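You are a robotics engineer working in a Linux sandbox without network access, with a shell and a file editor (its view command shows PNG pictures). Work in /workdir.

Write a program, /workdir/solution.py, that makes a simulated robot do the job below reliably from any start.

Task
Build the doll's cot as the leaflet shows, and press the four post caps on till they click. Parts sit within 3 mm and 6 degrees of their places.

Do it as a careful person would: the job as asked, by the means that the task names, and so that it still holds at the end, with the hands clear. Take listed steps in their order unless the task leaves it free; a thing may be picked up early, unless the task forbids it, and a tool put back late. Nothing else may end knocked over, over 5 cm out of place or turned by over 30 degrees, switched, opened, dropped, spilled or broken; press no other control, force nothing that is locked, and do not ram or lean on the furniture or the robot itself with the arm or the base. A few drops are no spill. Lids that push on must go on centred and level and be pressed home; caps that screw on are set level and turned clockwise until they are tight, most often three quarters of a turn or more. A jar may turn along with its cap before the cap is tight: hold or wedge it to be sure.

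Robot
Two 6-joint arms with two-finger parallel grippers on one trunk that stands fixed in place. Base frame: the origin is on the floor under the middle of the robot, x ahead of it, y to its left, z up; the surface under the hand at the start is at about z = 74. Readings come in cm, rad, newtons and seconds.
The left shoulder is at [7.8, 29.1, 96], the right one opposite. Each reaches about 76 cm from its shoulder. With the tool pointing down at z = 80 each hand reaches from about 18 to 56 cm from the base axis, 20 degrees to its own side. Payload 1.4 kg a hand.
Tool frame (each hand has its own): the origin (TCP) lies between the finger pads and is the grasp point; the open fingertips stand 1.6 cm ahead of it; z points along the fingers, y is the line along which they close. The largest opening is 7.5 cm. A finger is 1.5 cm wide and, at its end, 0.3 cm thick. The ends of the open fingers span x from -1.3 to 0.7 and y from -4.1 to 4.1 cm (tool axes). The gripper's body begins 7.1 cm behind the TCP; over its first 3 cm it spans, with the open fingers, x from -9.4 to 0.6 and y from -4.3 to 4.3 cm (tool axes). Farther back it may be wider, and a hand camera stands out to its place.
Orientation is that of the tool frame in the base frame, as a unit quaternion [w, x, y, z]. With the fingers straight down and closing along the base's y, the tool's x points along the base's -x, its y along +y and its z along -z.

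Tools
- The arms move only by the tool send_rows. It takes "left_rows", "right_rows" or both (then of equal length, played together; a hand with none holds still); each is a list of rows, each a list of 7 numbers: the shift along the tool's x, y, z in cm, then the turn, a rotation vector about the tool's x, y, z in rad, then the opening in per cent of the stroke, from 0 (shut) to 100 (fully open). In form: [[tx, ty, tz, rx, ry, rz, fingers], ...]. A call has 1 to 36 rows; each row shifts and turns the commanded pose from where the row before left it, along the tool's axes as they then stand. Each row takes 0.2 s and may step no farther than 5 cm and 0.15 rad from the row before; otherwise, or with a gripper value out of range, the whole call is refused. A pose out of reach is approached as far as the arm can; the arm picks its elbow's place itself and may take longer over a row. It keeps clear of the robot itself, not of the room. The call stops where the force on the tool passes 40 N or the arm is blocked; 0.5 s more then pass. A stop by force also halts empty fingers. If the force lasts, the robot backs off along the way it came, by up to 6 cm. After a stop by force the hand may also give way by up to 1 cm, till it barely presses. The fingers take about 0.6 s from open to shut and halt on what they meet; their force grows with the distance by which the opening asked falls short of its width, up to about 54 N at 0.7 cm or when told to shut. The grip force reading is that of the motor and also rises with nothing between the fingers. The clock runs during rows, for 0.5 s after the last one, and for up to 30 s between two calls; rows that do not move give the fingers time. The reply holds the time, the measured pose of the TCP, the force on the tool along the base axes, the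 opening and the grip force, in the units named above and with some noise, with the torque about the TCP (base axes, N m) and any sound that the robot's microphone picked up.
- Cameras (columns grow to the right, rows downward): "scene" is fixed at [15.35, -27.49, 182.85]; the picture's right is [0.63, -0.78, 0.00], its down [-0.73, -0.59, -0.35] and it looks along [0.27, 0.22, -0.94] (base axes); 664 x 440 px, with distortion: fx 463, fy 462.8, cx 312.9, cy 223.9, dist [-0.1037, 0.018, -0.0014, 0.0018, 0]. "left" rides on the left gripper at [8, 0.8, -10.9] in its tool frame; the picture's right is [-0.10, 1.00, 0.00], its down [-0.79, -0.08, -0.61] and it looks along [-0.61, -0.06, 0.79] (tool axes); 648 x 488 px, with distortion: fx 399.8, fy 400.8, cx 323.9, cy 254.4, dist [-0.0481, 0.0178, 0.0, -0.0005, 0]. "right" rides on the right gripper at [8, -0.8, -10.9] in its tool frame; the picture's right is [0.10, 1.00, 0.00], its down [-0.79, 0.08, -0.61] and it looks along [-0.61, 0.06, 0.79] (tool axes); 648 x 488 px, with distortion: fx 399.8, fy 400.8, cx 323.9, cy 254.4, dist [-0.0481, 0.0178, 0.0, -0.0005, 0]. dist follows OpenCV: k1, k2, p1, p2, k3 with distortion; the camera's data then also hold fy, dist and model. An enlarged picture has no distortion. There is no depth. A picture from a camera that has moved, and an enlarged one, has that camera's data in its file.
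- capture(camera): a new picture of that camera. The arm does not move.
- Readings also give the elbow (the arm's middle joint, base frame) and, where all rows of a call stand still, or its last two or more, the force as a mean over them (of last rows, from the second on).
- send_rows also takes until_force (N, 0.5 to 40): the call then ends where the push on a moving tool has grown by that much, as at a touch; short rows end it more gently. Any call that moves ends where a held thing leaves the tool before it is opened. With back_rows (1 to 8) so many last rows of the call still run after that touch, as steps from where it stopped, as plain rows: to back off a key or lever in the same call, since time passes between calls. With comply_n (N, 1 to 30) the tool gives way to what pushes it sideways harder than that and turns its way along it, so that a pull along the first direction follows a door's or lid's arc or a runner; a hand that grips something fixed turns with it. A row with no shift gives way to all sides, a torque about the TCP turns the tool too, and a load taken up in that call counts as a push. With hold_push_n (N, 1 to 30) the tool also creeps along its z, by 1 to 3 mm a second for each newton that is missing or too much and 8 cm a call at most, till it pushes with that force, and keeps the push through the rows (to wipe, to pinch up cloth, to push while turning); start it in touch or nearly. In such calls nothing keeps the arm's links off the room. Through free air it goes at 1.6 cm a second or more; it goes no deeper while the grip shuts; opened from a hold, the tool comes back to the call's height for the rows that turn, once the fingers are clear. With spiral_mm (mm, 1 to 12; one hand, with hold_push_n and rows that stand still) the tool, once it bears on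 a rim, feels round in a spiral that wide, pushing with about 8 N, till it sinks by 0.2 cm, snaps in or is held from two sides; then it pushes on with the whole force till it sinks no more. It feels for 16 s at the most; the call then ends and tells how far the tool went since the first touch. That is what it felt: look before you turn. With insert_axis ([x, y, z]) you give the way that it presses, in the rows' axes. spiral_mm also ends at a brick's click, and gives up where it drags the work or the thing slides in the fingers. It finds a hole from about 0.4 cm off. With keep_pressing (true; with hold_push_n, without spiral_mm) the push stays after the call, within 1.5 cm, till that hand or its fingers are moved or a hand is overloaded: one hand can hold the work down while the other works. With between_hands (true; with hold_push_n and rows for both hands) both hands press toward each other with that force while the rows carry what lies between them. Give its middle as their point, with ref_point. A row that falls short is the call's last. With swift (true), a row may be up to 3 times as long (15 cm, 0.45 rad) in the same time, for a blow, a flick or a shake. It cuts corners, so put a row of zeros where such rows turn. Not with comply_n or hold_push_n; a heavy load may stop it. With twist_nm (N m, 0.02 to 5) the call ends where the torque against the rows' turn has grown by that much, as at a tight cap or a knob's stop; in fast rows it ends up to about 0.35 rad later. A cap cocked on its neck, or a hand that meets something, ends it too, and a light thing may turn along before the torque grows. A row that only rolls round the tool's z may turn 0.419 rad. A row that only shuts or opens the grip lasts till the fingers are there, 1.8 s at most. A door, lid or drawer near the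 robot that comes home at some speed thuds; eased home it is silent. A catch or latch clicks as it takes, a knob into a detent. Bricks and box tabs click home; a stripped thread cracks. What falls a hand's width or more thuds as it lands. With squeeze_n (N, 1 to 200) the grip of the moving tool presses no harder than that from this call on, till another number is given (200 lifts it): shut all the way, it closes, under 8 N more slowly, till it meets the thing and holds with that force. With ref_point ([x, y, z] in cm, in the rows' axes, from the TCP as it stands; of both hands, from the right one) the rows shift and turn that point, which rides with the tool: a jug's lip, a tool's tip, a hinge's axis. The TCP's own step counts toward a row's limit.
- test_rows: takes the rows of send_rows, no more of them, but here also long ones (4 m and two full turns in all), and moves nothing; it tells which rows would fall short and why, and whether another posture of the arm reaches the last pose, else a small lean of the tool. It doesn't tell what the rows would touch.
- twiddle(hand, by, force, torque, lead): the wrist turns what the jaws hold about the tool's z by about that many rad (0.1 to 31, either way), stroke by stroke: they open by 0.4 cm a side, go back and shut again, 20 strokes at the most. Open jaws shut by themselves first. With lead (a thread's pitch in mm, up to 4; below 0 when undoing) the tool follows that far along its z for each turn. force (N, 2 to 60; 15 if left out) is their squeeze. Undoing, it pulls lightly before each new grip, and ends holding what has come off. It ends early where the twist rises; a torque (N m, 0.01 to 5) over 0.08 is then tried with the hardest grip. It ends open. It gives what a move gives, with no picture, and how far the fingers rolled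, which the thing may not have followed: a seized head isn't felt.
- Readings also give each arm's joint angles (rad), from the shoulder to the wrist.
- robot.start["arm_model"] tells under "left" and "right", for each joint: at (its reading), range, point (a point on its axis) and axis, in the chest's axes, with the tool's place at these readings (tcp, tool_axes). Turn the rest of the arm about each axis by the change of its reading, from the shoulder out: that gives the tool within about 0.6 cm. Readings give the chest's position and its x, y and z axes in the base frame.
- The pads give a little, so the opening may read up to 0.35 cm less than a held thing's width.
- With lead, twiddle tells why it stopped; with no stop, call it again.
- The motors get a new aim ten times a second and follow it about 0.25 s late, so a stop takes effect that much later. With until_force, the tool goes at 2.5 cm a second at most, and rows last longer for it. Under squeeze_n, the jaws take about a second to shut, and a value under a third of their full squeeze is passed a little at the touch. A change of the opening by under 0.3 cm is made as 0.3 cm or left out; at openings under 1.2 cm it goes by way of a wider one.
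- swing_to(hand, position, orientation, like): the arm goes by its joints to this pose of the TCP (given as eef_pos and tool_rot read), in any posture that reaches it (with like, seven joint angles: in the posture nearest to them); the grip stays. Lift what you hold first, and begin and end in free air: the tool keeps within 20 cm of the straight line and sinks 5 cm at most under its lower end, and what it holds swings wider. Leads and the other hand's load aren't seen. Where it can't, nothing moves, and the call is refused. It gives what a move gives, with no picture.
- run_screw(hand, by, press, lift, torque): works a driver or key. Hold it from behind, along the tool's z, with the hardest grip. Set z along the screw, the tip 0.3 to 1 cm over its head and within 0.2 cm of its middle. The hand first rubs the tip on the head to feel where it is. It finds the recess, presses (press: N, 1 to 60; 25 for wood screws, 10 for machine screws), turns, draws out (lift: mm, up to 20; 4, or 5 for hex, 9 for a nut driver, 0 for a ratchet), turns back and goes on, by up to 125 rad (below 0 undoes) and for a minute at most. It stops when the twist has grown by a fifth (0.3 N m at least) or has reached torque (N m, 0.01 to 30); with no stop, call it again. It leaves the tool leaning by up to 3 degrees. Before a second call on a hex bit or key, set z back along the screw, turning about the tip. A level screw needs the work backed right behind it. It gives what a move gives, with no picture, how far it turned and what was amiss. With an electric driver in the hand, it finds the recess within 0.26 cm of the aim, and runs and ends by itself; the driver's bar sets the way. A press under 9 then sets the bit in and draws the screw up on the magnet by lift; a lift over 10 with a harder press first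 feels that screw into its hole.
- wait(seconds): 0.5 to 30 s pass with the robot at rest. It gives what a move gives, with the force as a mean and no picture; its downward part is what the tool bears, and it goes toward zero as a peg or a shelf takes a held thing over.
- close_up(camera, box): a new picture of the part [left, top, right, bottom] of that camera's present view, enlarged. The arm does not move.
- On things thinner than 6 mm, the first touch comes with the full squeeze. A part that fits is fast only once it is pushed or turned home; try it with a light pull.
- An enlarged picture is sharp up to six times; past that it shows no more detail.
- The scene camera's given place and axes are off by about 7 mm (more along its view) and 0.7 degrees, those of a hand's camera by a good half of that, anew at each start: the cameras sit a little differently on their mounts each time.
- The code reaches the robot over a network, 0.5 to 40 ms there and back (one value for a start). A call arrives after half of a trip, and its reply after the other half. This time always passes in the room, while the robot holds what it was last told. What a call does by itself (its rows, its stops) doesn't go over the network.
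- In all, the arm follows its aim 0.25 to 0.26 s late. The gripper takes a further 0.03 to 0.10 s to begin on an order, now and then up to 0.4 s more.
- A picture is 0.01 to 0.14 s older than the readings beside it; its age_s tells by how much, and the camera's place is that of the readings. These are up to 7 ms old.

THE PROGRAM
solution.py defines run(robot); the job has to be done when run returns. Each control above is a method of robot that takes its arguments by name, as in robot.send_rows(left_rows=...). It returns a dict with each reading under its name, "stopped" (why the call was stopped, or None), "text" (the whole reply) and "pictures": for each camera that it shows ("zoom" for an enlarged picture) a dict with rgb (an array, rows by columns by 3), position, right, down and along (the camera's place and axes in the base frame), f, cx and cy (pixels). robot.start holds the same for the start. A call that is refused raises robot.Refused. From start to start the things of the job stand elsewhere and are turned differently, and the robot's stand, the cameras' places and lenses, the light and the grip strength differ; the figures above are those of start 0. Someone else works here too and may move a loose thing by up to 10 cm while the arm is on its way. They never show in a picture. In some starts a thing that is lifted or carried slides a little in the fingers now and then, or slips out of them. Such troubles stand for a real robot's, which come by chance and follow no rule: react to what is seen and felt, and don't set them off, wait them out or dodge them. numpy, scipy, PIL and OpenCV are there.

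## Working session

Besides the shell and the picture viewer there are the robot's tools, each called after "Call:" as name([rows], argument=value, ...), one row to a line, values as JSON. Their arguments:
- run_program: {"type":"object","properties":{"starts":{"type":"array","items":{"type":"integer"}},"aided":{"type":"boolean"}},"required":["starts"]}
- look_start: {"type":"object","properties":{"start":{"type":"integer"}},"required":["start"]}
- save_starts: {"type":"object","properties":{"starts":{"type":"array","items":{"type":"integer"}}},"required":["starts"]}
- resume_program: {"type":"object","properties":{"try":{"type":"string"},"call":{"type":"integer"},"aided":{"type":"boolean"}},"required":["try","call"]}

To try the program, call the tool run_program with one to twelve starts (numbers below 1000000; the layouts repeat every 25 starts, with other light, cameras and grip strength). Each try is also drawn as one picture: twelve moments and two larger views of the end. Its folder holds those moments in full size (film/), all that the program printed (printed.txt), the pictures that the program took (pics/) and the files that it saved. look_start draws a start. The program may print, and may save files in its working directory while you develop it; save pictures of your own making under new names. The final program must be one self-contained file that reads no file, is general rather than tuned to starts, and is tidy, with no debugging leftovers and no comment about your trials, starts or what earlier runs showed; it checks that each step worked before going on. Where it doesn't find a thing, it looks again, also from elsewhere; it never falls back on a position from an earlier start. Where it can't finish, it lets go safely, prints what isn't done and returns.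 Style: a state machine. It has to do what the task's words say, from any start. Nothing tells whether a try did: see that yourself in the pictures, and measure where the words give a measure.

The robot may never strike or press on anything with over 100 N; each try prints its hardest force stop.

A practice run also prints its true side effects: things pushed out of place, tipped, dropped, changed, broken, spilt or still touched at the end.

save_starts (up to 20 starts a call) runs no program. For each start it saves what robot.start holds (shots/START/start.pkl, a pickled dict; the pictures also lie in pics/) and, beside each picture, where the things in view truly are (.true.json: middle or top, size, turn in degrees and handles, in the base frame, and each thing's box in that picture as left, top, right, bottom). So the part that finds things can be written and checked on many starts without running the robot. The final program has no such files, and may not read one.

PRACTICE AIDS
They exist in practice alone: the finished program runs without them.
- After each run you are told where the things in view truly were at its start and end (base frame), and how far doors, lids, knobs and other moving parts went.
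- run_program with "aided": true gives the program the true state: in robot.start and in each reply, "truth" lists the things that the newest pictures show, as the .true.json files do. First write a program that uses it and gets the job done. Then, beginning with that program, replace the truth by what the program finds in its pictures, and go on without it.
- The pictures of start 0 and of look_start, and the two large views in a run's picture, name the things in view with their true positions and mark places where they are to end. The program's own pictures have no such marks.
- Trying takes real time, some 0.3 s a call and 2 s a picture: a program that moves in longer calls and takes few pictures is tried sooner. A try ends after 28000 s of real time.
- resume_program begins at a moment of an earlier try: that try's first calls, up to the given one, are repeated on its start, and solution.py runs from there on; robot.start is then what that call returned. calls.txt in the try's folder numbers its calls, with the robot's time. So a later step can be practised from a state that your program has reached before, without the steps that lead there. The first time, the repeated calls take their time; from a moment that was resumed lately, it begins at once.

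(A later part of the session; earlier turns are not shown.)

```bash
cd /workdir && cat src/j_planner.py; cat tools/devwrap.py tools/build.py tools/brief.py
```

```text
# ---------------------------------------------------------------- what to do next

LOOSE = (SLAT, RAIL, CAP)
FOOTPRINT = np.array([(x, y, z, 1.6) for x in np.linspace(-POST_X, POST_X, 9) for y in np.linspace(-POST_Y, POST_Y, 5) for z in (1, 6, 14)])
MEETINGS = flat_places(range(24, 45, 5), range(-12, 13, 6), 0, np.arange(24) * math.pi / 12)
MEETING_HEIGHTS, BACK_OFF = (87, 91, 95), 6.0


def matched(costs):
    """The rows and columns of the cheapest one-to-one pairs, and their costs."""
    costs = np.minimum(costs, HOPELESS)
    rows, columns = optimize.linear_sum_assignment(costs)
    return rows, columns, costs[rows, columns]


class Planner:
    """Picks the next errand. Parts that cannot be taken when their turn comes are laid handy first,
    and the frame is moved to another `site` if some slot cannot be reached where it stands."""

    def __init__(self, arms, sight):
        self.arms, self.sight, self.frame = arms, sight, sight.frame
        self.filled, self.site, self.weighed, self.ground = {}, None, None, np.zeros((0, 2))
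        self.setbacks, self.dice = 0, np.random.default_rng(0)

    def open_slots(self, step):
        return [slot for slot in step if slot not in self.filled]

    def open_steps(self):
        return [step for step in STEPS if self.open_slots(step)]

    def spare(self, step):
        return [thing for thing in self.sight.known(but=self.filled.values()) if thing.kind in step[0].kinds]

    def standing(self, but=None):
        return [thing for thing in self.sight.known(but=[but]) if not isinstance(thing.root.parent, Arm)]

    def left_over(self, step, but=None):
        """What stands round the cot when a step begins."""
        used = [kind for earlier in STEPS[:STEPS.index(step)] for kind in earlier[0].kinds]
        return [thing for thing in self.standing(but) if thing.root is not self.frame and thing.kind not in used]

    def later(self, site, step, part):
        """What may stand round a part when its turn comes."""
        return self.left_over(step, part) + built(site, step, slack=0.5)

    def note_ground(self):
        """There is table wherever a thing has stood, and in between."""
        feet = [apply(thing.pose, thing.kind.body.corners[thing.kind.body.corners[:, 2] < 1]) for thing in self.standing() if thing.parent is None]
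        self.ground = np.vstack([self.ground, np.vstack(feet)[:, :2]])
        self.ground = self.ground[ConvexHull(self.ground).vertices]

    def on_table(self, kind, places):
        edges = ConvexHull(self.ground).equations
        corners = np.array([(sx * kind.half[0], sy * kind.half[1], 0, 1) for sx in BOTH for sy in BOTH]) @ places.transpose(0, 2, 1)
        return (corners[..., :2] @ edges[:, :2].T + edges[:, 2]).max((1, 2)) < (1.6 if kind in HOOKS else 0.5)

    def free_places(self, kind, pitch, balls, things):
        """Places on the table with room for a thing, and how much room there is."""
        yaws = np.arange(0, max(kind.symmetry - 0.1, 0.1), math.pi / 12)
        places = flat_places(np.arange(22, 62, pitch), np.arange(-56, 30, pitch), TABLE, yaws)
        places = places[self.on_table(kind, places)]
        gap = clearance(places, balls, things, 6.0)
        return places[gap > 1.5], gap[gap > 1.5]

    # ---- costs

    def varied(self, costs):
        """After a setback, other ways than the best ones get a chance."""
        return costs + self.dice.uniform(0, min(self.setbacks, 3), costs.shape)

    def takings(self, arm, part, things):
        if isinstance(part.parent, Arm):
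            apart = np.linalg.norm((GRASPS[part.kind].poses - inv(part.place)) * [10, 10, 10, 1], axis=(2, 3))
            return np.where((apart == apart.min()) & (part.parent is arm), 0.0, np.inf)
        return self.varied(grasp_costs(arm, part.kind, part.pose, things))

    def puttings(self, arm, kind, site, slot, things):
        costs = grasp_costs(arm, kind, site @ slot.place, things, slot.heights)
        if kind in DIPS:
            costs = np.maximum(costs, grasp_costs(arm, kind, site @ slot.place @ COCKED[kind], things, (slot.entries[1] - 0.6, slot.heights[-1])))
        return np.where(GRASPS[kind].pitches[:, None] < 0, np.inf, self.varied(costs))

    def cot_at(self, site, slack=0.0):
        """The frame and what is in it now, as they would stand at a site."""
        return [Thing(thing.kind, site @ inv(self.frame.pose) @ thing.pose, slack=slack) for thing in self.sight.group(self.frame)]

    def takeable(self, part, things):
        return any(grasp_costs(arm, part.kind, part.pose, things).min() < AWKWARD for arm in self.arms.values())

    def stranded(self):
        return [part for part in self.standing() if part.kind in LOOSE and part.parent is None and not self.takeable(part, self.standing(part))]

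    def supply(self, part, things):
        """The cost of getting a part into each hand in each shape of grasp: at once, and by any means."""
        grasps = GRASPS[part.kind]
        direct = np.array([self.takings(arm, part, things).min(1) for arm in self.arms.values()]) + grasps.costs
        if part.kind in BOARDS:
            return direct, np.minimum(direct, (direct[::-1, :, None] + passing_costs(part.kind)).min(1) + grasps.costs)
        return direct, np.minimum(direct, RELAY_COST + grasps.costs)

    def pairings(self, site, step):
        """A part for each open slot: (slot, part, cost, whether it can go there at once), with the frame at a site."""
        slots, parts = self.open_slots(step), self.spare(step)
        supplies = [self.supply(part, self.later(site, step, part)) for part in parts]
        fits = [{kind: np.array([self.puttings(arm, kind, site, slot, self.left_over(step) + built(site, step, slot)).min(1) for arm in self.arms.values()])
                 for kind in slot.kinds} for slot in slots]
        costs = np.array([[(supply + fit[part.kind]).min((1, 2)) for part, supply in zip(parts, supplies)] for fit in fits]).reshape(len(slots), -1, 2)
        return [(slots[i], parts[j], cost, costs[i, j, 0] <= cost) for i, j, cost in zip(*matched(costs[..., 1]))]

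    def rough_costs(self, sites, step):
        """About what a step costs with the frame at each of many sites."""
        def fit(arm, kind, slot):
            tight = fitting_costs(arm.hand, kind, slot)
            costs, free = np.full((len(sites), *tight.shape), np.inf), np.isfinite(tight)
            costs[:, free] = reach_costs(arm, sites[:, None] @ (slot.place @ GRASPS[kind].poses[free]), slot.heights) + tight[free]
            return costs.min(2)

        parts = self.spare(step)
        supplies = [self.supply(part, [thing for thing in self.left_over(step, part) if thing.kind not in LOOSE])[1] for part in parts]
        fits = [{kind: np.stack([fit(arm, kind, slot) for arm in self.arms.values()], 1) for kind in slot.kinds} for slot in self.open_slots(step)]
        costs = np.array([[(supply + fit[part.kind]).min((1, 2)) for part, supply in zip(parts, supplies)] for fit in fits])
        return np.array([matched(costs[..., k])[2].sum() for k in range(len(sites))]) if parts else 0.0

    # ---- errands

    def in_the_way(self, site):
        return [thing for thing in self.standing() if thing.kind in LOOSE and thing.parent is None and clearance(site, FOOTPRINT, [thing])[0] < 1.2]

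    def frame_errand(self, site):
        """Carries the frame to a site along a straight line."""
        things = [thing for thing in self.standing() if thing not in self.in_the_way(site)]
        others, there = [thing for thing in things if thing.root is not self.frame], self.cot_at(site)
        errands = []
        for arm in self.arms.values():
            errand = Errand(arm, self.frame, self.takings(arm, self.frame, things), grasp_costs(arm, FRAME, site, others + there), site)
            way = raised([between(self.frame.pose, errand.target, share) for share in np.linspace(0, 1, 12)], errand.lift)
            if (np.isfinite(errand.cost) and clearance(way, FOOTPRINT, others).min() > 0.8 and room(arm.solve(way @ errand.grasp)).min() > LEAST_ROOM
                    and clearance(way @ errand.grasp, hand_balls(arm.hand, errand.width), others + BODY).min() > 0.8):
                errands.append(errand)
        return cheapest(errands)

    def outlook(self, site, stranded):
        """The costs of the rest of the job with the frame at a site."""
        costs = [cost for step in self.open_steps() for _, _, cost, _ in self.pairings(site, step)]
        for part in stranded:
            step = next(step for step in STEPS if part.kind in step[0].kinds)
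            soon = [thing for thing in self.standing(part) if thing.root is not self.frame] + self.cot_at(site, 0.5)
            if part in self.in_the_way(site) or not any(self.takeable(part, things) or self.drag(part, things)
                                                        for things in (soon, self.later(site, step, part))):
                costs.append(HOPELESS)
        return costs

    def better_site(self):
        """Where the frame has to go for all parts and slots to be in reach, or None if it may as well stay."""
        here, stranded = self.frame.pose, self.stranded()
        costs = self.outlook(here, stranded)
        if max(costs) < 0.8 * AWKWARD:
            return None
        fixed = [thing for thing in self.standing() if thing.kind not in LOOSE and thing.root is not self.frame]
        sites, gap = self.free_places(FRAME, 2.5, FOOTPRINT, fixed)
        turns = wrap(np.arctan2(sites[:, 1, 0], sites[:, 0, 0]) - yaw_of(here), math.pi)
        sites[:, :3, :3] = hinge(2, yaw_of(here) + turns)[:, :3, :3]
        effort = 0.15 * np.linalg.norm(sites[:, :3, 3] - here[:3, 3], axis=1) + 1.5 * abs(turns) + 8 / gap
        effort += sum(RELAY_COST / 2 * (clearance(sites, FOOTPRINT, [thing]) < 1.2) for thing in self.standing() if thing.kind in LOOSE)
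        guess = effort + sum(2 * (12 - clearance(sites, FOOTPRINT, [part], 12)) for part in stranded)
        guess += np.min([(reach_costs(arm, sites[:, None, None] @ GRASPS[FRAME].poses, (0,)).min(2) + self.takings(arm, self.frame, fixed).min(1)).min(1)
                         for arm in self.arms.values()], 0)
        near = np.argsort(guess)[:min(1200, np.isfinite(guess).sum())]
        near = near[np.argsort(guess[near] + sum(self.rough_costs(sites[near], step) for step in self.open_steps()))]
        options = [(sum(costs) - 2, True, here)]
        for k in near[:300]:
            errand = all(differs(site, sites[k], 3.0, 0.3) for *_, site in options) and self.frame_errand(sites[k])
            if errand:
                costs = self.outlook(sites[k], stranded)
                options.append((sum(costs) + effort[k] / 2 + errand.cost, max(costs) >= HOPELESS, sites[k]))
            if len(options) > 30 or sum(not hopeless for _, hopeless, _ in options) > 5:
                break
        best = min(options, key=lambda option: option[0])
        return None if best is options[0] else best[2]

    def relay(self, part, step=None, slot=None):
        """Lays a part down nearby; for a slot, so that a hand can take it from there when its turn comes."""
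        kind, grasps, things, arms = part.kind, GRASPS[part.kind], self.standing(but=part), list(self.arms.values())
        site = self.frame.pose if self.site is None else self.site
        spots, gap = self.free_places(kind, 3.0, skin_balls(kind, np.eye(4)), things + [Thing(PLOT, T) for T in (site, self.frame.pose)])
        takings = [self.takings(arm, part, things) for arm in arms]
        reach = np.stack([reach_costs(arm, spots[:, None, None] @ grasps.poses, grasps.heights).min(2) for arm in arms], 1) + grasps.costs
        costs = (reach + np.min(takings, 2)).min((1, 2)) + 0.05 * np.linalg.norm(spots[:, :3, 3] - part.pose[:3, 3], axis=1) + 6 / gap
        if slot:
            fits = np.array([self.puttings(arm, kind, site, slot, self.left_over(step, part) + built(site, step, slot)).min(1) for arm in arms])
            costs += (reach + fits).min((1, 2))
        for k in np.argsort(costs)[:min(40, np.isfinite(costs).sum())]:
            errand = cheapest(Errand(arm, part, taking, grasp_costs(arm, kind, spots[k], things), spots[k]) for arm, taking in zip(arms, takings))
            if errand and (not slot or (self.supply(Thing(kind, spots[k]), self.later(site, step, part))[0] + fits).min() < RELAY_COST):
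                return errand
        return None

    def drag(self, part, things):
        """Draws a flat part to where it can be taken, or at least nearer."""
        if part.kind not in HOOKS:
            return None
        hooks, skin, drags = HOOKS[part.kind], skin_balls(part.kind, np.eye(4)), []
        poses, least = part.pose @ hooks.poses, min(clearance(part.pose, skin, things)[0] - 0.1, 0.8)

        def hook_costs(arm, by, wanted):
            costs = np.where(wanted < HOPELESS, reach_costs(arm, moved(poses, by), (0, Drag.lift)), np.inf)
            return costs + gap_costs(arm.hand, moved(poses, by), (0, Drag.lift), np.zeros(len(poses)), things, np.isfinite(costs))

        for arm in self.arms.values():
            first, pulls = self.varied(0.5 * hook_costs(arm, (0, 0, 0), 0.0)) + 3 * poses[..., 2, 2], []
            for swerve, length in itertools.product(np.linspace(-1.6, 1.6, 13), (4, 7, 10, 14, 19, 25)) if np.isfinite(first).any() else ():
                by = -apply(turn(z=azimuth(arm.hand, part.pose[:3, 3]) + swerve), (length, 0, 0))
                way = unit(by) @ part.pose[:3, :3]
                costs = first + np.where(hooks.normals @ way < -0.6, 3 * hooks.normals @ way + 0.4 * abs(np.cross(hooks.spots, way)[:, 2]), np.inf)[:, None]
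                if (np.isfinite(costs).any() and self.on_table(part.kind, moved(part.pose, by)[None])[0]
                        and clearance([moved(part.pose, share * by) for share in np.linspace(0, 1, length)], skin, things).min() > least):
                    taking = min(grasp_costs(other, part.kind, moved(part.pose, by), things).min() for other in self.arms.values())
                    taking = min(taking, AWKWARD if length * math.cos(swerve) > 3 else np.inf)
                    pulls.append((2 * taking + 0.2 * length + 0.5 * abs(swerve) + costs, by))
            for costs, by in sorted(pulls, key=lambda pull: pull[0].min())[:5]:
                costs = costs + 0.2 * hook_costs(arm, by, hook_costs(arm, by / 2, costs))
                drags.append(Drag(arm, part, hooks.poses[costs.argmin(), 0], moved(part.pose, by), costs.min()))
        return cheapest(drags)

    def handover(self, giver, part, slot):
        """One hand takes a board and passes it, high over the table, to the other, which sets it in."""
        grasps, things = GRASPS[part.kind], self.standing(but=part)
        taker = next(arm for arm in self.arms.values() if arm is not giver)
        taking, putting = self.takings(giver, part, things), self.puttings(taker, part.kind, self.frame.pose, slot, things)
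        places = np.vstack([raised(MEETINGS, height) for height in MEETING_HEIGHTS])
        places = places[clearance(places, skin_balls(part.kind, np.eye(4)), things) > 3]

        def meeting_costs(arm, poses):
            return sum(reach_costs(arm, places[:, None] @ (poses @ shift(z=-back)), (0,)) for back in (0, BACK_OFF)) / 2

        ends = (taking.min(1) + grasps.costs)[:, None] + passing_costs(part.kind) + putting.min(1) + grasps.costs
        givings, gettings = np.unravel_index(np.argsort(ends, axis=None)[:200:8], ends.shape)
        costs = ends[givings, gettings] + meeting_costs(giver, grasps.poses[givings, 0]) + meeting_costs(taker, grasps.poses[gettings, 1])
        for best in np.argsort(costs, axis=None)[:min(300, np.isfinite(costs).sum())]:
            k, pair = np.unravel_index(best, costs.shape)
            given, got = givings[pair], gettings[pair]
            if all(gaps(places[k] @ T @ [shift(), shift(z=-BACK_OFF)], hand_balls(arm.hand, 4), things + BODY).min() > 2.5
                   for arm, T in ((giver, grasps.poses[given, 0]), (taker, grasps.poses[got, 1]))):
                errand = Errand(giver, part, taking, only(taking, given, 0), places[k])
                errand.sequel = Errand(taker, part, only(putting, got, 1), putting, slot.place, slot)
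                errand.cost = costs[k, pair]
                return errand
        return None

    def insertion(self, part, slot):
        things = self.standing(but=part)
        strays = [thing for thing in things if thing is not self.frame and thing not in self.filled.values()]
        if clearance([raised(self.frame.pose @ slot.place, height) for height in slot.heights], skin_balls(part.kind, np.eye(4)), strays).min() < 0:
            return None
        errand = cheapest(Errand(arm, part, self.takings(arm, part, things), self.puttings(arm, part.kind, self.frame.pose, slot, things), slot.place, slot)
                          for arm in self.arms.values())
        if part.kind in BOARDS and (errand is None or errand.cost > PASSING_COST):
            return cheapest([errand] + [self.handover(arm, part, slot) for arm in self.arms.values()])
        return errand

    def preparation(self):
        """The next errand that has to come before the building, if there is one."""
        self.note_ground()
        errand = next(filter(None, (self.drag(part, self.standing(part)) for part in self.stranded())), None)
        if errand:
            return errand
        if self.weighed is None or differs(self.weighed, self.frame.pose, 1.5, 0.15):
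            self.site, self.weighed = self.better_site(), self.frame.pose
        site = self.frame.pose if self.site is None else self.site
        blocking = [] if self.site is None else self.in_the_way(site)
        for step in self.open_steps():
            if step[0].kinds[0] in LOOSE:
                for slot, part, cost, direct in self.pairings(site, step):
                    if part in blocking or not direct and cost < HOPELESS:
                        errand = self.relay(part, step, slot) or part in blocking and self.relay(part)
                        if errand:
                            return errand
        return None if self.site is None else self.frame_errand(site)

    def moving_on(self, slot, part):
        """A spindle gets to the other hand by way of a hole that can be filled again."""
        return cheapest(self.insertion(placed, slot) for hole, placed in self.filled.items() if placed.kind is SPINDLE and self.insertion(part, hole))

    def next_insertion(self, held):
        """Far slots are filled first, as parts in the near ones could bar the way."""
        step = self.open_steps()[0]
        pairs = [(slot, part) for slot, part, *_ in self.pairings(self.frame.pose, step)]
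        pairs.sort(key=lambda pair: -apply(self.frame.pose, pair[0].place[:3, 3])[0])
        for slot, part in pairs + list(itertools.product(self.open_slots(step), self.spare(step))):
            if held in (None, part):
                errand = self.insertion(part, slot) or part.kind is SPINDLE and not held and self.moving_on(slot, part)
                if errand:
                    return errand
        return None

    def next_errand(self, held):
        if held is self.frame:
            return None
        if held:
            fitting = held in self.spare(self.open_steps()[0]) and not (held.kind in LOOSE and self.setbacks % 3 == 2)
            return fitting and self.next_insertion(held) or held.kind in LOOSE and self.relay(held) or None
        return self.preparation() or self.next_insertion(None)


# ================================================================ development wrapper
import pickle, time, io, base64, traceback, sys
np.set_printoptions(precision=3, suppress=True, linewidth=200)
LOG = open("log.txt", "w")
CALLS = [0]
PICS = [0]
T0 = time.process_time()


def dbg(*a):
    print(f"[{CALLS[0]} p{PICS[0]} {time.process_time() - T0:.0f}s]", *a, file=LOG, flush=True)


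class Spy:
    def __init__(s, robot):
        s.robot, s.start, s.Refused, s.truth, s.trace = robot, robot.start, robot.Refused, {}, []

    def __getattr__(s, name):
        def f(**k):
            CALLS[0] += 1
            r = getattr(s.robot, name)(**k)
            if r.get("pictures"):
                PICS[0] += 1
                s.last_truth = r.get("truth")
            if r.get("stopped"):
                dbg("STOPPED", r["stopped"])
            t = r.get("text", "")
            if r.get("heard"):
                dbg("HEARD", r["heard"])
            if "sound" in t or "short" in t or "click" in t or "thud" in t:
                dbg("TEXT", [l for l in t.split("\n") if any(w in l for w in ("sound", "short", "click", "thud"))])
            return r
        return f


class Pk(pickle.Pickler):
    def persistent_id(s, o):
        if isinstance(o, Spy):
            return "ROBOT"
        if isinstance(o, Picture) and not s.pictures:
            return "NONE"
        if o is NO_FORCE:
            return "NO_FORCE"
        if isinstance(o, Slot):
            return SLOTS.index(o)
        if isinstance(o, (Kind, type)):
            for k, v in globals().items():
                if v is o and k not in ("Rotation", "ConvexHull", "ROBOT"):
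                    return k


def dump(job, name, state, pictures=False):
    with open(name, "wb") as f:
        p = Pk(f); p.pictures = pictures; p.dump((job, state, CALLS[0]))


def undump(data, robot):
    u = pickle.Unpickler(io.BytesIO(data))
    u.persistent_load = lambda k: robot if k == "ROBOT" else None if k == "NONE" else SLOTS[k] if isinstance(k, int) else globals()[k]
    return u.load()


_look = Sight.look
VIEWS = []
def look(self, arm):
    v = _look(self, arm)
    VIEWS.append(dict(pic=PICS[0], call=CALLS[0], hand=v.hand, q=v.q, opening=v.opening, grey=v.picture.grey, x=self.calibration.x.copy(), P=self.calibration.P.copy(), gripped=self.calibration.gripped, readings={k: v for k, v in self.link.readings.items() if k not in ('pictures', 'truth')}, poses=[None if t.root.place is None else t.pose for t in self.kit], truth=self.link.robot.last_truth))
    v.number = PICS[0]
    return v
Sight.look = look

_sf = Sight.sight_frame
def sight_frame(self, view, wide=False):
    f = _sf(self, view, wide)
    dbg("frame in", view.number, view.hand, f and f"{f.count} {f.share:.2f} {f.colour:.2f} {f.support:.2f} x={norm(f.x):.1f}", self.calibration.x[56:59])
    return f
Sight.sight_frame = sight_frame

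def truth_error(sight, part):
    """estimated minus true centre of the part, in the frame's axes"""
    th = sight.link.robot.last_truth or []
    F = [t for t in th if t["name"] == "cot frame"]
    if not F:
        return None
    yaw = math.radians(F[0]["yaw"]); own = yaw_of(sight.frame.pose)
    T = flat(*F[0]["centre"][:2], 74, own + wrap(yaw - own, math.pi))
    mine = apply(inv(sight.frame.pose) @ part.pose, (0, 0, part.kind.height / 2))
    best = min(th, key=lambda t: norm(apply(inv(T), t["centre"]) - mine) + 9 * (t is F[0]))
    return (mine - apply(inv(T), best["centre"])).round(2), best["tilt"]


def fs(f):
    return f and f"n={f.count} {f.share:.2f} {f.colour:.2f} {f.support:.2f} x={norm(f.x):.1f}"
_sh = Sight.sight_held
def sight_held(self, view, part):
    f = _sh(self, view, part)
    dbg("  held in", view.number, fs(f), self.calibration.x[59:], "ERR", truth_error(self, part))
    return f
Sight.sight_held = sight_held
_sl = Sight.sight_loose
def sight_loose(self, view, root, wide=True):
    f = _sl(self, view, root, wide)
    dbg("  loose", root.kind.name, view.number, fs(f))
    return f
Sight.sight_loose = sight_loose


def run(robot):
    spy = Spy(robot)
    if RESUME:
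        job, state, CALLS[0] = undump(base64.b64decode(RESUME), spy)
        state = getattr(job, state)
    else:
        job = Job(spy)
        state = job.survey
    try:
        while state:
            p = getattr(job, "errand", None)
            dbg("==", state.__name__, *([p.arm.hand, p.thing.kind.name, p.thing.pose[:2, 3].round(), "to", p.target[:3, 3].round(1), f"pitch {math.acos(min(1, -p.grasp[2, 2])):.2f} at", p.grasp[:3, 3].round(1), f"cost {p.cost:.1f}"] if p and state.__name__ in ("approach", "hand_over", "carry") else []))
            dump(job, f"state_{CALLS[0]:04d}_{state.__name__}.pk", state.__name__)
            if STOP(job, state) or time.time() - W0 > 3300:
                break
            state = job.step(state) if hasattr(job, "step") else state()
    except Exception:
        dbg(traceback.format_exc())
        print("EXC", traceback.format_exc()[-300:])
    dump(job, "state_end.pk", state and state.__name__)
    pickle.dump(VIEWS, open("views.pk", "wb"))
    dbg("end")
    END(job)


RESUME = None
STOP = lambda job, state: False
END = lambda job: None
W0 = time.time()
"""build.py [final] | [extra.py ...] [resume=path]"""
import sys,glob,base64
s=''.join(open(f).read() for f in sorted(glob.glob('/workdir/src/*.py')))
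a=sys.argv[1:]
if a!=['final']:
    s+=open('/workdir/tools/devwrap.py').read()
    for x in a:
        if x.startswith('resume='): s+=f"\nRESUME={base64.b64encode(open(x[7:],'rb').read())!r}\n"
        else: s+='\n'+open(x).read()
open('/workdir/solution.py','w').write(s)
compile(s,'solution.py','exec')
"""one line per errand"""
import sys,re
for d in sys.argv[1:]:
    print('#',d); line=''
    for l in open(d+'/log.txt'):
        m=re.match(r'\[(\d+) p(\d+) (\d+)s\] +(.*)',l)
        if not m: print(l.rstrip()[:150]); continue
        c,t=m[1],m[4]; nums=lambda: [float(x) for x in re.findall(r'-?\d+\.?\d*(?:e-?\d+)?',t)]
        if t.startswith('== approach'):
            print(line); w=t.split(); line=f"{c} {w[2][0]} {re.search(r'(left|right) (.*?) \[',t)[2][-7:]} p{re.search(r'pitch (\S+)',t)[1]} c{w[-1]}"
        elif t.startswith('== hand_over'): line+=f' HAND{c}'
        elif t.startswith('== search'): line+=f' SEARCH{c}'
        elif t.startswith('== carry') and 'HAND' in line: line+=f" p{re.search(r'pitch (\S+)',t)[1]}"
        elif t.startswith('change'):
            v=nums(); 
            if max(map(abs,v[:2]))>1: line+=f" moved({v[0]:.1f},{v[1]:.1f})"
        elif t.startswith('descent'):
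            v=nums()
            if max(map(abs,v[:3]))>.45: line+=f" desc({v[0]:.1f},{v[1]:.1f},{v[2]:.1f})"
        elif t.startswith('miss'): line+='.'
        elif t.startswith('press'): line+=' P'+'/'.join(f'{x:.2f}' for x in nums())
        elif t.startswith('swayed'): line+=' S'+'/'.join(f'{x:.2f}' for x in nums())
        elif t.startswith('corners'): line+=' C'+'/'.join(f'{x:.2f}' for x in nums())
        elif t.startswith('home'): line+=f' H{nums()[0]:.2f}'
        elif t.startswith('HEARD'): line+=' '+t[6:]
        elif t.startswith('placed'): v=nums(); line+=f' ok n{v[0]:.0f} s{v[1]} z{v[4]:.2f} '+(f'T({v[8]:.1f},{v[9]:.1f},{v[10]:.1f},{v[11]:.0f})' if len(v)>11 else '')
        elif t.startswith(('set down','dragged')): v=nums(); line+=f' {t[:4]}({v[0]:.1f},{v[1]:.1f},{v[5]:.2f})'
        elif t.startswith(('TROUBLE','LOST')): line+=f' !{c} '+t[8:70]+'!'
        elif t.endswith('None') and ('held in' in t or 'loose' in t): line+=' none'+re.search(r'\d+',t)[0]
        elif 'held in' in t and 'None [' in t: line+=' heldnone'+re.search(r'\d+',t)[0]
        elif t=='end': line+=f' END {c}'
    print(line.replace('0.','.') if 0 else line)
```

```bash
cd /workdir && cat src/g_sight.py src/e_calib.py; cat tools/dbg.py
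```

```text
# ---------------------------------------------------------------- finding things

# How freely things are fitted: shifts in cm and turns in rad, in the room's axes or, in a hand, the tool's.
ON_TABLE = np.array([1.0, 1.0, 0.25, 0.006, 0.006, 0.1])
IN_PLACE = np.array([0.05, 0.05, 0.4, 0.03, 0.03, 0.01])
ASKEW = np.array([0.3, 0.3, 0.6, 0.1, 0.1, 0.05])
IN_HAND = np.array([0.12, 0.06, 0.12, 0.012, 0.01, 0.012])
SLID = np.array([0.6, 0.06, 0.6, 0.012, 0.12, 0.012])
FRAME_MOVED, FRAME_NUDGED = np.array([3.0, 3.0, 0.2]), np.array([0.1, 0.1, 0.008])
FRAME_FLOOR, FINGER_FLOOR = (0.02, 0.001, 0.0), (0.03, 0.01, 0.002)
HELD_FLOOR, WATCHED_FLOOR = (0.02, 0.003, 0.0), (0.03, 0.004, 0.1)


def nudged(T, x):
    """The pose shifted along, and turned about, the room's axes."""
    return shift(*(T[:3, 3] + x[:3])) @ turn(*x[3:]) @ pose(T[:3, :3])


class View:
    """A picture from a hand's camera, with the readings of that moment."""

    def __init__(self, calibration, hand, q, opening, picture):
        self.calibration, self.hand, self.q, self.opening, self.picture = calibration, hand, q, opening, picture

    @property
    def camera(self):
        return self.calibration.camera(self.hand, self.q)

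    def fingers(self):
        return hand_scene(self.calibration.mount(self.hand), self.opening)

    def scene(self, things):
        back = inv(self.camera)
        return [(thing.kind.body, back @ thing.pose) for thing in things] + self.fingers()

    def ground(self, rays, height):
        """Where rays of the camera meet a level plane, and how far off that is."""
        camera = self.camera
        rays = rays @ camera[:3, :3].T
        distance = (height - camera[2, 3]) / np.minimum(rays[..., 2], -0.05)
        return camera[:3, 3] + rays * distance[..., None], distance


class Sight:
    """The kit's things and where the pictures show them. A thing whose root has no place is not found yet."""

    def __init__(self, link, calibration):
        self.link, self.calibration, self.greys = link, calibration, {hand: [] for hand in SIDE}
        self.frame, self.leaflet, stand, rack = Thing(FRAME), Thing(LEAFLET), Thing(STAND), Thing(RACK)
        self.kit = [self.frame, self.leaflet, *(Thing(kind) for kind in [RAIL] * 2 + [SLAT] * 3 + [CAP] * 4), stand, rack]
        self.kit += [Thing(SPINDLE, place, stand) for place in STAND_PLACES]
        self.kit += [Thing(kind, place, rack) for kind, place in RACK_PLACES.items()]

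    def known(self, but=()):
        return [thing for thing in self.kit if thing.root.place is not None and thing not in but]

    def missing(self):
        return [thing for thing in self.kit if thing.place is None]

    def group(self, root):
        return [root] + [thing for thing in self.kit if thing.parent is root]

    def look(self, arm):
        greys = self.greys[arm.hand]
        picture = Picture(self.link.robot.capture(camera=arm.hand)["pictures"][arm.hand])
        if len(greys) < 7:
            greys.append(picture.grey)
        picture.grey = np.median(greys, axis=0)
        return View(self.calibration, arm.hand, arm.q, arm.opening, picture)

    # ---- the camera's seat on the hand

    def learn_mount(self, views):
        """Finds the open fingers in the mean of some views, where all else is blurred."""
        hand, calibration, picture = views[0].hand, self.calibration, copy.copy(views[0].picture)
        picture.rgb, picture.masks = np.mean([view.picture.rgb for view in views], axis=0), {}
        for view in views:
            view.picture.grey = picture.grey = views[-1].picture.grey
        tool = inv(calibration.mount(hand))

        def scene_at(T):
            return hand_scene(inv(T), views[0].opening)

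        scene = scene_at(tool)
        outlines = [Outline(picture, scene, i) for i in range(2)]
        points = np.vstack([apply(scene[o.index][1], o.points) for o in outlines])[::2]
        across = np.vstack([o.across for o in outlines])[::2].astype(np.float32)
        shifts = np.array(list(itertools.product(*[np.arange(-0.8, 0.81, 0.06)] * 2, np.arange(-1.05, 1.1, 0.15))))
        pixels, dark = picture.project(points + shifts[:, None]).astype(np.float32), picture.mask(METAL, 1)
        inner, outer = (cv2.remap(dark, pixels + d * across, None, cv2.INTER_LINEAR) for d in (-2, 2))
        first = shift(*shifts[np.tanh(2 * (inner - outer)).mean(1).argmax()]) @ tool
        fit = calibration.fit(picture, lambda x: inv(calibration.mount(hand, x)), scene_at, FINGER_FLOOR, (5, 3, 2), first, 2)
        if not fit.good(100, 0.4, 0.1):
            raise Trouble(f"the {hand} camera does not show its fingers")
        calibration.learn(fit)

    # ---- the frame

    def fit_frame(self, view, first):
        calibration, others = self.calibration, self.known(but=[self.frame])
        rails = [thing for thing in others if thing.kind is RAIL and thing.parent is self.frame]
        others = rails + [thing for thing in others if thing not in rails]
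        held = view.scene([thing for thing in others if isinstance(thing.parent, Arm)])
        around = [(thing.kind.body, inv(self.frame.pose) @ thing.pose) for thing in others if not isinstance(thing.parent, Arm)]
        return calibration.fit(view.picture, lambda x: inv(calibration.camera(view.hand, view.q, x)) @ calibration.frame(x),
                               lambda T: [(FRAME.body, T)] + [(body, T @ place) for body, place in around] + held,
                               FRAME_FLOOR, (10, 6, 3, 2), first, 1 + len(rails))

    def frame_guesses(self, view, wide):
        """Poses of the frame before the camera, the likeliest first, and whether the frame would have moved."""
        if self.frame.place is not None:
            yield None, False
            scene = view.scene([self.frame] + self.known(but=[self.frame]))
            first = slide(view.picture, scene, rolls=np.linspace(-0.08, 0.08, 5))[0] @ scene[0][1]
            yield first, False
            yield first, True
        if wide:
            for T in self.guesses(view, self.frame):
                scene = [(FRAME.body, inv(view.camera) @ T)] + view.fingers()
                yield slide(view.picture, scene, 20, np.linspace(-0.1, 0.1, 7))[0] @ scene[0][1], True

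    def sight_frame(self, view, wide=False):
        """Finds the frame in a view and learns from it. Returns the fit, or None."""
        calibration, was = self.calibration, self.frame.place
        calibration.renew_play(view.hand, view.q)
        before = calibration.x.copy(), calibration.P.copy()
        for first, anew in self.frame_guesses(view, wide):
            if anew:
                T = view.camera @ first
                if was is not None and abs(wrap(yaw_of(T) - yaw_of(was))) > math.pi / 2:
                    first, T = first @ turn(z=math.pi), T @ turn(z=math.pi)
                calibration.put_frame(T, FRAME_MOVED)
                self.frame.place = calibration.frame()
            fit = self.fit_frame(view, first)
            if fit.good(200 if anew else 50, 0.55 if anew else 0.5 + 10 / (fit.count + 1)) and norm(fit.x) < 6:
                calibration.learn(fit)
                self.frame.place = calibration.frame()
                return fit
            (calibration.x, calibration.P), self.frame.place = (v.copy() for v in before), was
        return None

    # ---- loose things

    def seeds(self, view, root):
        """Places on the table where a view shows the thing's colour and nothing known accounts for it."""
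        kind, picture = root.kind, view.picture
        if kind is LEAFLET:
            return [self.frame.pose[:2, 3] + [behind, 0] for behind in (16, 26, 36)], 10.0
        free = ~picture.cover(view.scene(self.known(but=self.group(root))), 4)
        v, u = np.nonzero((picture.mask(kind.material, 4)[:free.shape[0], :free.shape[1]] > 0.6) & free)
        level = TABLE + min(kind.height / 2, 5)
        points, distance = view.ground(picture.rays(4 * np.c_[u, v] + 1.5), level)
        area = (4 / picture.f[0]) ** 2 * distance ** 3 / (view.camera[2, 3] - level)
        cell, seeds = max(3.0, 0.6 * kind.half.max()), []
        cells = np.floor(points[:, :2] / cell)
        for one in np.unique(cells[(distance < 85) & (points[:, 0] > 8)], axis=0):
            inside = (cells == one).all(1)
            if area[inside].sum() > min(0.5 * kind.half.prod(), 0.12 * cell ** 2):
                seeds.append((area[inside].sum(), points[inside, :2].mean(0)))
        return [seed for _, seed in sorted(seeds, key=lambda s: -s[0])[:24]], cell

    def guesses(self, view, root):
        """Poses at which the thing's outline lies on its colours, best first."""
        members = [(thing.kind.body, np.eye(4) if thing is root else thing.place) for thing in self.group(root)]
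        members, back, fingers = members[:1] if root is self.frame else members, inv(view.camera), view.fingers()
        kind, middle = root.kind, np.array([0, 0, min(root.kind.height / 2, 5)])
        period = 2 * math.pi if kind is RACK else kind.symmetry
        yaws = np.linspace(-0.3, 0.3, 9) if kind is LEAFLET else np.arange(0, period + 0.01, min(1.7 / kind.half.max(), 0.3))

        def slid(T, reach):
            was = apply(back @ T, middle)
            M, score = slide(view.picture, [(body, back @ T @ place) for body, place in members] + fingers,
                             view.picture.f[0] * reach / norm(was), shrink=4, tracked=len(members))
            return score, flat(*view.ground(unit(apply(M, was)), TABLE + middle[2])[0][:2], TABLE, yaw_of(T))

        seeds, reach = self.seeds(view, root)
        found = []
        for seed in seeds:
            T = max((slid(flat(*seed, TABLE, yaw), reach) for yaw in yaws), key=lambda guess: guess[0])[1]
            found.append(max((slid(T @ turn(z=d), 2.0) for d in (-0.08, -0.04, 0, 0.04, 0.08)), key=lambda guess: guess[0]))
        return [T for score, T in sorted(found, key=lambda guess: -guess[0])[:4] if score > 0.2]

    def fit_loose(self, view, root, reaches=(10, 6, 3, 2)):
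        """Fits a thing on the table, with all that stands in it."""
        group, back, start = self.group(root), inv(view.camera), root.pose
        members = [(thing.kind.body, inv(start) @ thing.pose) for thing in group]
        start, rest = flat(*start[:2, 3], TABLE, yaw_of(start)), view.scene(self.known(but=group))

        def scene_of(x):
            T = back @ nudged(start, x)
            return [(body, T @ place) for body, place in members] + rest

        fit = Fit(view.picture, scene_of, ON_TABLE, reaches, len(members))
        fit.pose = nudged(start, fit.x)
        return fit

    def agreement(self, views, root):
        """The share of the thing's outline that all the views confirm."""
        group = self.group(root)
        scenes = [(view.picture, view.scene(group + self.known(but=group))) for view in views]
        outlines = [Outline(picture, scene, i, most=100).search(3) for picture, scene in scenes for i in range(len(group))]
        return joined(outlines, "coloured").sum() / ((~joined(outlines, "faint")).sum() + 10)

    def overlaps(self, root):
        waist = skin_balls(root.kind, np.eye(4)) * [1, 1, 0, 0] + [0, 0, min(root.kind.height / 2, 1.2), 0]
        return root.kind is not LEAFLET and clearance(root.pose, waist, self.known(but=self.group(root)))[0] < -0.35

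    def find(self, root, views):
        """Searches the views for a thing that has no place."""
        for view in views:
            for T in self.guesses(view, root):
                root.place = T
                fit = self.fit_loose(view, root)
                root.place = fit.pose
                if fit.good(30, 0.35 if root.kind is LEAFLET else 0.6) and not self.overlaps(root) and self.agreement(views, root) > 0.45:
                    return fit
            root.place = None
        return None

    def sight_loose(self, view, root, wide=True):
        """Finds a thing on the table anew, where it was or, if `wide`, elsewhere in the view."""
        was, group = root.place, self.group(root)
        scene = view.scene(group + self.known(but=group))
        for reach in (0, 50)[:1 + wide]:
            if reach:
                middle = apply(slide(view.picture, scene, reach, tracked=len(group))[0] @ scene[0][1], (0, 0, root.kind.height / 2))
                root.place = flat(*view.ground(unit(middle), TABLE + root.kind.height / 2)[0][:2], TABLE, yaw_of(was))
            fit = self.fit_loose(view, root, (16, 10, 6, 3, 2))
            if fit.good(30, 0.6, 0.3):
                root.place = fit.pose
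                return fit
        root.place = None
        return wide and self.find(root, [view])

    def nearest_first(self, views, point):
        """The views that have a point well inside their picture."""
        seen = [(apply(inv(view.camera), point), view) for view in views]
        return [view for at, view in sorted(seen, key=lambda s: norm(s[0])) if at[2] > 5 and view.picture.inside(view.picture.project(at), 25)]

    def take_stock(self, views):
        """Finds what has no place yet, and places the rest anew. Tells whether the frame is among them."""
        if self.frame.place is None:
            views = sorted(views, key=lambda view: -view.picture.mask(WOOD, 4).sum())
            first = next((view for view in views if self.sight_frame(view, wide=True)), None)
            if first is None:
                return False
            for view in sorted(views, key=lambda view: view.hand != first.hand):
                if view is not first:
                    self.sight_frame(view)
        for root in self.kit[1:]:
            if root.parent is None and (root.place is not None or self.find(root, views)):
                for view in self.nearest_first(views, apply(root.pose, (0, 0, root.kind.height / 2)))[:4]:
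                    fit = self.fit_loose(view, root)
                    if fit.good(30, 0.6, 0.4):
                        root.place = fit.pose
                        break
        return True

    # ---- parts in a hand or in the frame

    def fit_placed(self, view, part, askew=False):
        """Fits a part in the frame: about where it should be, or `askew` from several heights."""
        back, rest, fits = inv(view.camera), view.scene(self.known(but=[part])), []
        for height in (0, 0.6, 1.2, 2.4) if askew else (0,):
            start = raised(part.pose, height)
            fits.append(Fit(view.picture, lambda x: [(part.kind.body, back @ nudged(start, x))] + rest,
                            *((ASKEW, (16, 10, 6, 3, 2)) if askew else (IN_PLACE, (8, 4, 2)))))
            fits[-1].pose = nudged(start, fits[-1].x)
        return max(fits, key=lambda fit: fit.hits)

    def sight_held(self, view, part):
        """Finds how a part lies between the fingers of either hand, also after it has slid. Returns the fit, or None."""
        calibration, arm, rest = self.calibration, part.parent, view.scene(self.known(but=[part]))
        calibration.renew_play(arm.hand, arm.q)
        before, floor = calibration.P, HELD_FLOOR if view.hand == arm.hand else WATCHED_FLOOR

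        def seen_at(x):
            return inv(calibration.camera(view.hand, view.q, x)) @ calibration.tool(arm.hand, arm.q, x) @ calibration.held(x)

        def fitted(spread, reaches):
            calibration.P = before.copy()
            calibration.doubt(calibration.HELD, spread)
            return calibration.fit(view.picture, seen_at, lambda T: [(part.kind.body, T)] + rest, floor, reaches), calibration.P

        fit, doubted = fitted(IN_HAND / 5, (8, 4, 2))
        if not fit.good(25, 0.75, 0.4) or norm(fit.x) > 3:
            for reaches in ((12, 6, 3, 2), (30, 18, 10, 6, 3, 2)):
                slid = fitted(SLID, reaches)
                if slid[0].hits > 1.18 * fit.hits + 3 * (norm(slid[0].x) - norm(fit.x)):
                    fit, doubted = slid
        shaded = part.kind is SPINDLE and fit.count >= 25 and fit.share > 0.75  # in the hand's shadow it does not look white
        if not (shaded or fit.good(25, 0.5, 0.0)):
            calibration.P = before
            return None
        calibration.P = doubted
        calibration.learn(fit)
        part.place = calibration.held()
        return fit


# ---------------------------------------------------------------- calibration

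OFFSETS, SAGS, PLAYS, MOUNTING = slice(0, 6), slice(6, 9), slice(9, 15), slice(15, 21)
BASE, SKEW, STRETCH = slice(21, 24), slice(24, 27), 27
PLAY_SPREAD = np.array([0.0025, 0.0013, 0.0013, 0.0015, 0.0015, 0.0015])
ARM_SPREAD = np.r_[0.012, 0.01, 0.012, 0.06, 0.04, 0.05, [0.005] * 3, PLAY_SPREAD, 0.25, 0.25, 0.45, [0.005] * 3,
                   1.3, 0.5, 0.4, [0.25] * 3, 0.2]


class Calibration:
    """A Kalman filter for how the hands and their cameras truly lie, where the frame stands and how a part is held.

    Each arm has joint offsets, sag under its weight, play that lasts till a joint moves, its camera's seat,
    a shift of its base, a shift that turns with the shoulder, and a change of the tool's length.
    """

    ARMS, FRAME, HELD = {"left": slice(0, 28), "right": slice(28, 56)}, slice(56, 59), slice(59, 65)

    def __init__(self):
        self.x, self.P = np.zeros(65), np.diag(np.r_[ARM_SPREAD, ARM_SPREAD, np.ones(9)] ** 2)
        self.posture, self.gripped = {hand: np.zeros(6) for hand in SIDE}, np.eye(4)
        for hand in SIDE:
            own = self.x[self.ARMS[hand]]
            own[SAGS], own[SKEW], own[STRETCH] = 0.007, (-0.35, 0.2 * SIDE[hand], 0), -0.25

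    @staticmethod
    def joint_errors(own, q):
        slopes = np.cumsum(q[..., 1:4], -1) - [0, FOREARM_KINK, 0]
        levers = np.cumsum((np.sin(slopes) * [UPPER_ARM, FOREARM, 15.0])[..., ::-1], -1)[..., ::-1] / 30
        errors = np.zeros_like(q) + own[OFFSETS] + own[PLAYS]
        errors[..., 1:4] += own[SAGS] * levers
        return errors

    @staticmethod
    def shifts(own, hand, q, T):
        return own[BASE] + hinge(2, SIDE[hand] * q[..., 0])[..., :3, :3] @ own[SKEW] + own[STRETCH] * T[..., :3, 2]

    def tool(self, hand, q, x=None):
        """The tool's true pose for readings, or for a stack of them."""
        own = (self.x if x is None else x)[self.ARMS[hand]]
        T = forward(hand, q + self.joint_errors(own, q))
        return moved(T, self.shifts(own, hand, q, T))

    def solve(self, hand, T):
        """The readings at which the tool truly has a pose, or each of a stack of poses."""
        own = self.x[self.ARMS[hand]]
        q = inverse(hand, moved(T, -self.shifts(own, hand, inverse(hand, T), T)))
        return q - self.joint_errors(own, q - own[OFFSETS])

    def mount(self, hand, x=None):
        return MOUNT[hand] @ from_vec((self.x if x is None else x)[self.ARMS[hand]][MOUNTING])

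    def camera(self, hand, q, x=None):
        return self.tool(hand, q, x) @ self.mount(hand, x)

    def frame(self, x=None):
        at_x, at_y, yaw = (self.x if x is None else x)[self.FRAME]
        return flat(at_x, at_y, TABLE, yaw)

    def held(self, x=None):
        """The held part's pose in its tool's axes."""
        return from_vec((self.x if x is None else x)[self.HELD]) @ self.gripped

    def doubt(self, states, spread):
        self.P[states, states] += np.diag(spread) ** 2

    def restart(self, states, values, spread):
        """Forgets what was known about some states."""
        self.x[states] = values
        self.P[states, :] = self.P[:, states] = 0
        self.doubt(states, spread)

    def put_frame(self, T, spread):
        self.restart(self.FRAME, (T[0, 3], T[1, 3], yaw_of(T)), spread)

    def put_held(self, place, spread):
        self.gripped = place
        self.restart(self.HELD, 0, spread)

    def renew_play(self, hand, q):
        kept = np.ones(len(self.x))
        plays = np.arange(len(self.x))[self.ARMS[hand]][PLAYS]
        kept[plays] = np.exp(-abs(q - self.posture[hand]) / 0.006)
        self.x, self.P = self.x * kept, self.P * np.outer(kept, kept)
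        self.P[plays, plays] += (1 - kept[plays] ** 2) * PLAY_SPREAD ** 2
        self.posture[hand] = q

    def slope(self, seen_at, x):
        """How the pose `seen_at(x)` changes with the state, in its own axes."""
        back = inv(seen_at(x))
        changes = [back @ seen_at(x + 1e-5 * e) for e in np.eye(len(x))]
        return np.array([(*D[:3, 3], D[2, 1], D[0, 2], D[1, 0]) for D in changes]).T / 1e-5

    def fit(self, picture, seen_at, scene_at, floor, reaches, first=None, tracked=1):
        """Fits a pose before the camera that the state predicts, as freely as the state's doubt allows.

        `floor` is what no picture can tell: a shift, a turn, and a share of the distance from the camera.
        """
        expected, H = seen_at(self.x), self.slope(seen_at, self.x)
        farther = floor[2] * np.r_[inv(expected)[:3, 3], 0, 0, 0]
        floor = np.diag(np.repeat(floor[:2], 3) ** 2) + np.outer(farther, farther)
        root = np.linalg.cholesky(H @ self.P @ H.T + floor)
        start = None if first is None else np.linalg.solve(root, to_vec(inv(expected) @ first))
        fit = Fit(picture, lambda u: scene_at(expected @ from_vec(root @ u)), np.ones(6), reaches, tracked, start)
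        fit.pose, fit.seen_at, fit.floor = expected @ from_vec(root @ fit.x), seen_at, floor
        fit.doubt = root @ np.linalg.inv(fit.info) @ root.T
        return fit

    def learn(self, fit):
        x = self.x
        for _ in range(2):
            H = self.slope(fit.seen_at, x)
            S = H @ self.P @ H.T + fit.floor
            gain = self.P @ H.T @ np.linalg.inv(S)
            x = self.x + gain @ (to_vec(inv(fit.seen_at(x)) @ fit.pose) + H @ (x - self.x))
        self.x, self.P = x, self.P - gain @ (S - fit.doubt) @ gain.T
        self.P = (self.P + self.P.T) / 2

    def learn_touch(self, gap_at, spread):
        """Learns that a gap, which `gap_at(x)` works out from the state, is closed."""
        gap = gap_at(self.x)
        H = np.array([gap_at(self.x + 1e-5 * e) - gap for e in np.eye(len(self.x))]) / 1e-5
        gain = self.P @ H / (H @ self.P @ H + spread ** 2)
        self.x, self.P = self.x - gain * gap, self.P - np.outer(gain, H @ self.P)
import cv2, numpy as np, pickle, json, sys, glob
sys.path.insert(0,'/workdir/tools')
from mont import mont
np.set_printoptions(precision=3,suppress=True,linewidth=170)
def load(*names):
    ns={}
    if not names: names=[f.split('/')[-1][:-3] for f in sorted(glob.glob('/workdir/src/*.py'))]
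    [exec(compile(open(f'/workdir/src/{n}.py').read(),f'/workdir/src/{n}.py','exec'),ns) for n in names]
    return ns
def loadpic(path):
    d=json.load(open(path.replace('.png','.json'))); d['rgb']=cv2.imread(path)[:,:,::-1]; return d
def draw(ns,pic,scene,outlines=(),k=2,wire=True):
    im=cv2.resize(pic.rgb[:,:,::-1].astype(np.uint8),None,fx=k,fy=k,interpolation=cv2.INTER_CUBIC)
    P=lambda p:(int(round((p[0]+0.5)*k-0.5)),int(round((p[1]+0.5)*k-0.5)))
    if wire:
      for body,T in scene:
        if not len(body.samples): continue
        pts=ns['apply'](T,body.samples[:,:3]); px=pic.project(pts); ok=pic.inside(px)&(pts[:,2]>1)
        n=body.samples[:,6:].reshape(-1,2,3)@T[:3,:3].T; fc=np.einsum('nij,nj->ni',n,pts)<0
        ok&=(fc[:,0]!=fc[:,1])|((n[:,0]*n[:,1]).sum(1)<0.8)
        d,_=ns['cast'](scene,ns['unit'](pts[ok])); vis=d>np.linalg.norm(pts[ok],axis=1)-0.1
        for p in px[ok][vis]: cv2.circle(im,P(p),1,(255,255,0),-1)
    for o in outlines:
        m=np.full(len(o.points),9.); m[o.found]=abs(o.misses(scene[o.index][1]))[o.found]
        px=pic.project(ns['apply'](scene[o.index][1],o.points))
        for p,e in zip(px,m): cv2.circle(im,P(p),1,(0,255,0) if e<1 else (0,0,255),-1)
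    return im
import io
def loadjob(ns,path):
    u=pickle.Unpickler(open(path,'rb')); u.persistent_load=lambda k: None if k in("ROBOT","NONE") else ns['SLOTS'][k] if isinstance(k,int) else ns[k]
    return u.load()
def truth_of(s):
    th={}
    for c in ['scene','left','right']:
        for t in json.load(open(f'/workdir/shots/{s%25}/pics/000_{c}.true.json'))['things']: th[(t['name'],tuple(t['centre']))]=t
    return list(th.values())
def runpic(run,n):
    fs=sorted(glob.glob(f'/workdir/runs/{run}/pics/*.png')); return fs[n]
def views_of(ns,d,cal):
    fs=[f for f in sorted(glob.glob(d+'/pics/*.png'),key=lambda f:int(f.split('/')[-1].split('_')[0])) if not f.split('/')[-1].startswith('000')]
    V=pickle.load(open(d+'/views.pk','rb'))
    def get(n):
        v=[v for v in V if v['pic']==n][0]
        w=ns['View'](cal,v['hand'],v['q'],v['opening'],ns['Picture'](loadpic(fs[n-1]),v['grey'])); w.truth=v['truth']; w.number=n; return w
    return get
def restore(ns,d,n,state=None):
    """job as it was just before picture n was used; the view"""
    V=pickle.load(open(d+'/views.pk','rb')); v=[v for v in V if v['pic']==n][0]
    fs=sorted(f for f in glob.glob(d+'/state_[0-9]*.pk') if int(f.split('/')[-1].split('_')[1])<v['call'])
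    import os; fs.sort(key=os.path.getmtime)
    job,_,_=loadjob(ns,state or fs[-1]); job.calibration.x=v['x'].copy()
    if 'P' in v: job.calibration.P=v['P'].copy(); job.calibration.gripped=v['gripped']; job.link.readings=v['readings']
    else:
        T=ns['forward'](v['hand'],v['q']); x,y,z,w=ns['Rotation'].from_matrix(T[:3,:3]).as_quat()
        job.link.readings=dict(job.link.readings); job.link.readings.update({v['hand']+'_eef_pos':T[:3,3],v['hand']+'_tool_rot':[w,x,y,z]})
    job.sight.frame.place=job.calibration.frame()
    for t in job.sight.kit:
        if isinstance(t.parent,ns['Arm']): t.place=job.calibration.held()
    return job,views_of(ns,d,job.calibration)(n)
def spyfits(ns):
    fits=[]; init=ns['Fit'].__init__
    def f(self,*a,**k):
        init(self,*a,**k); fits.append(self); print('   fit',self.count,self.hits,round(self.share,2),round(self.colour,2),round(self.support,2),self.x.round(2))
    ns['Fit'].__init__=f; return fits
```

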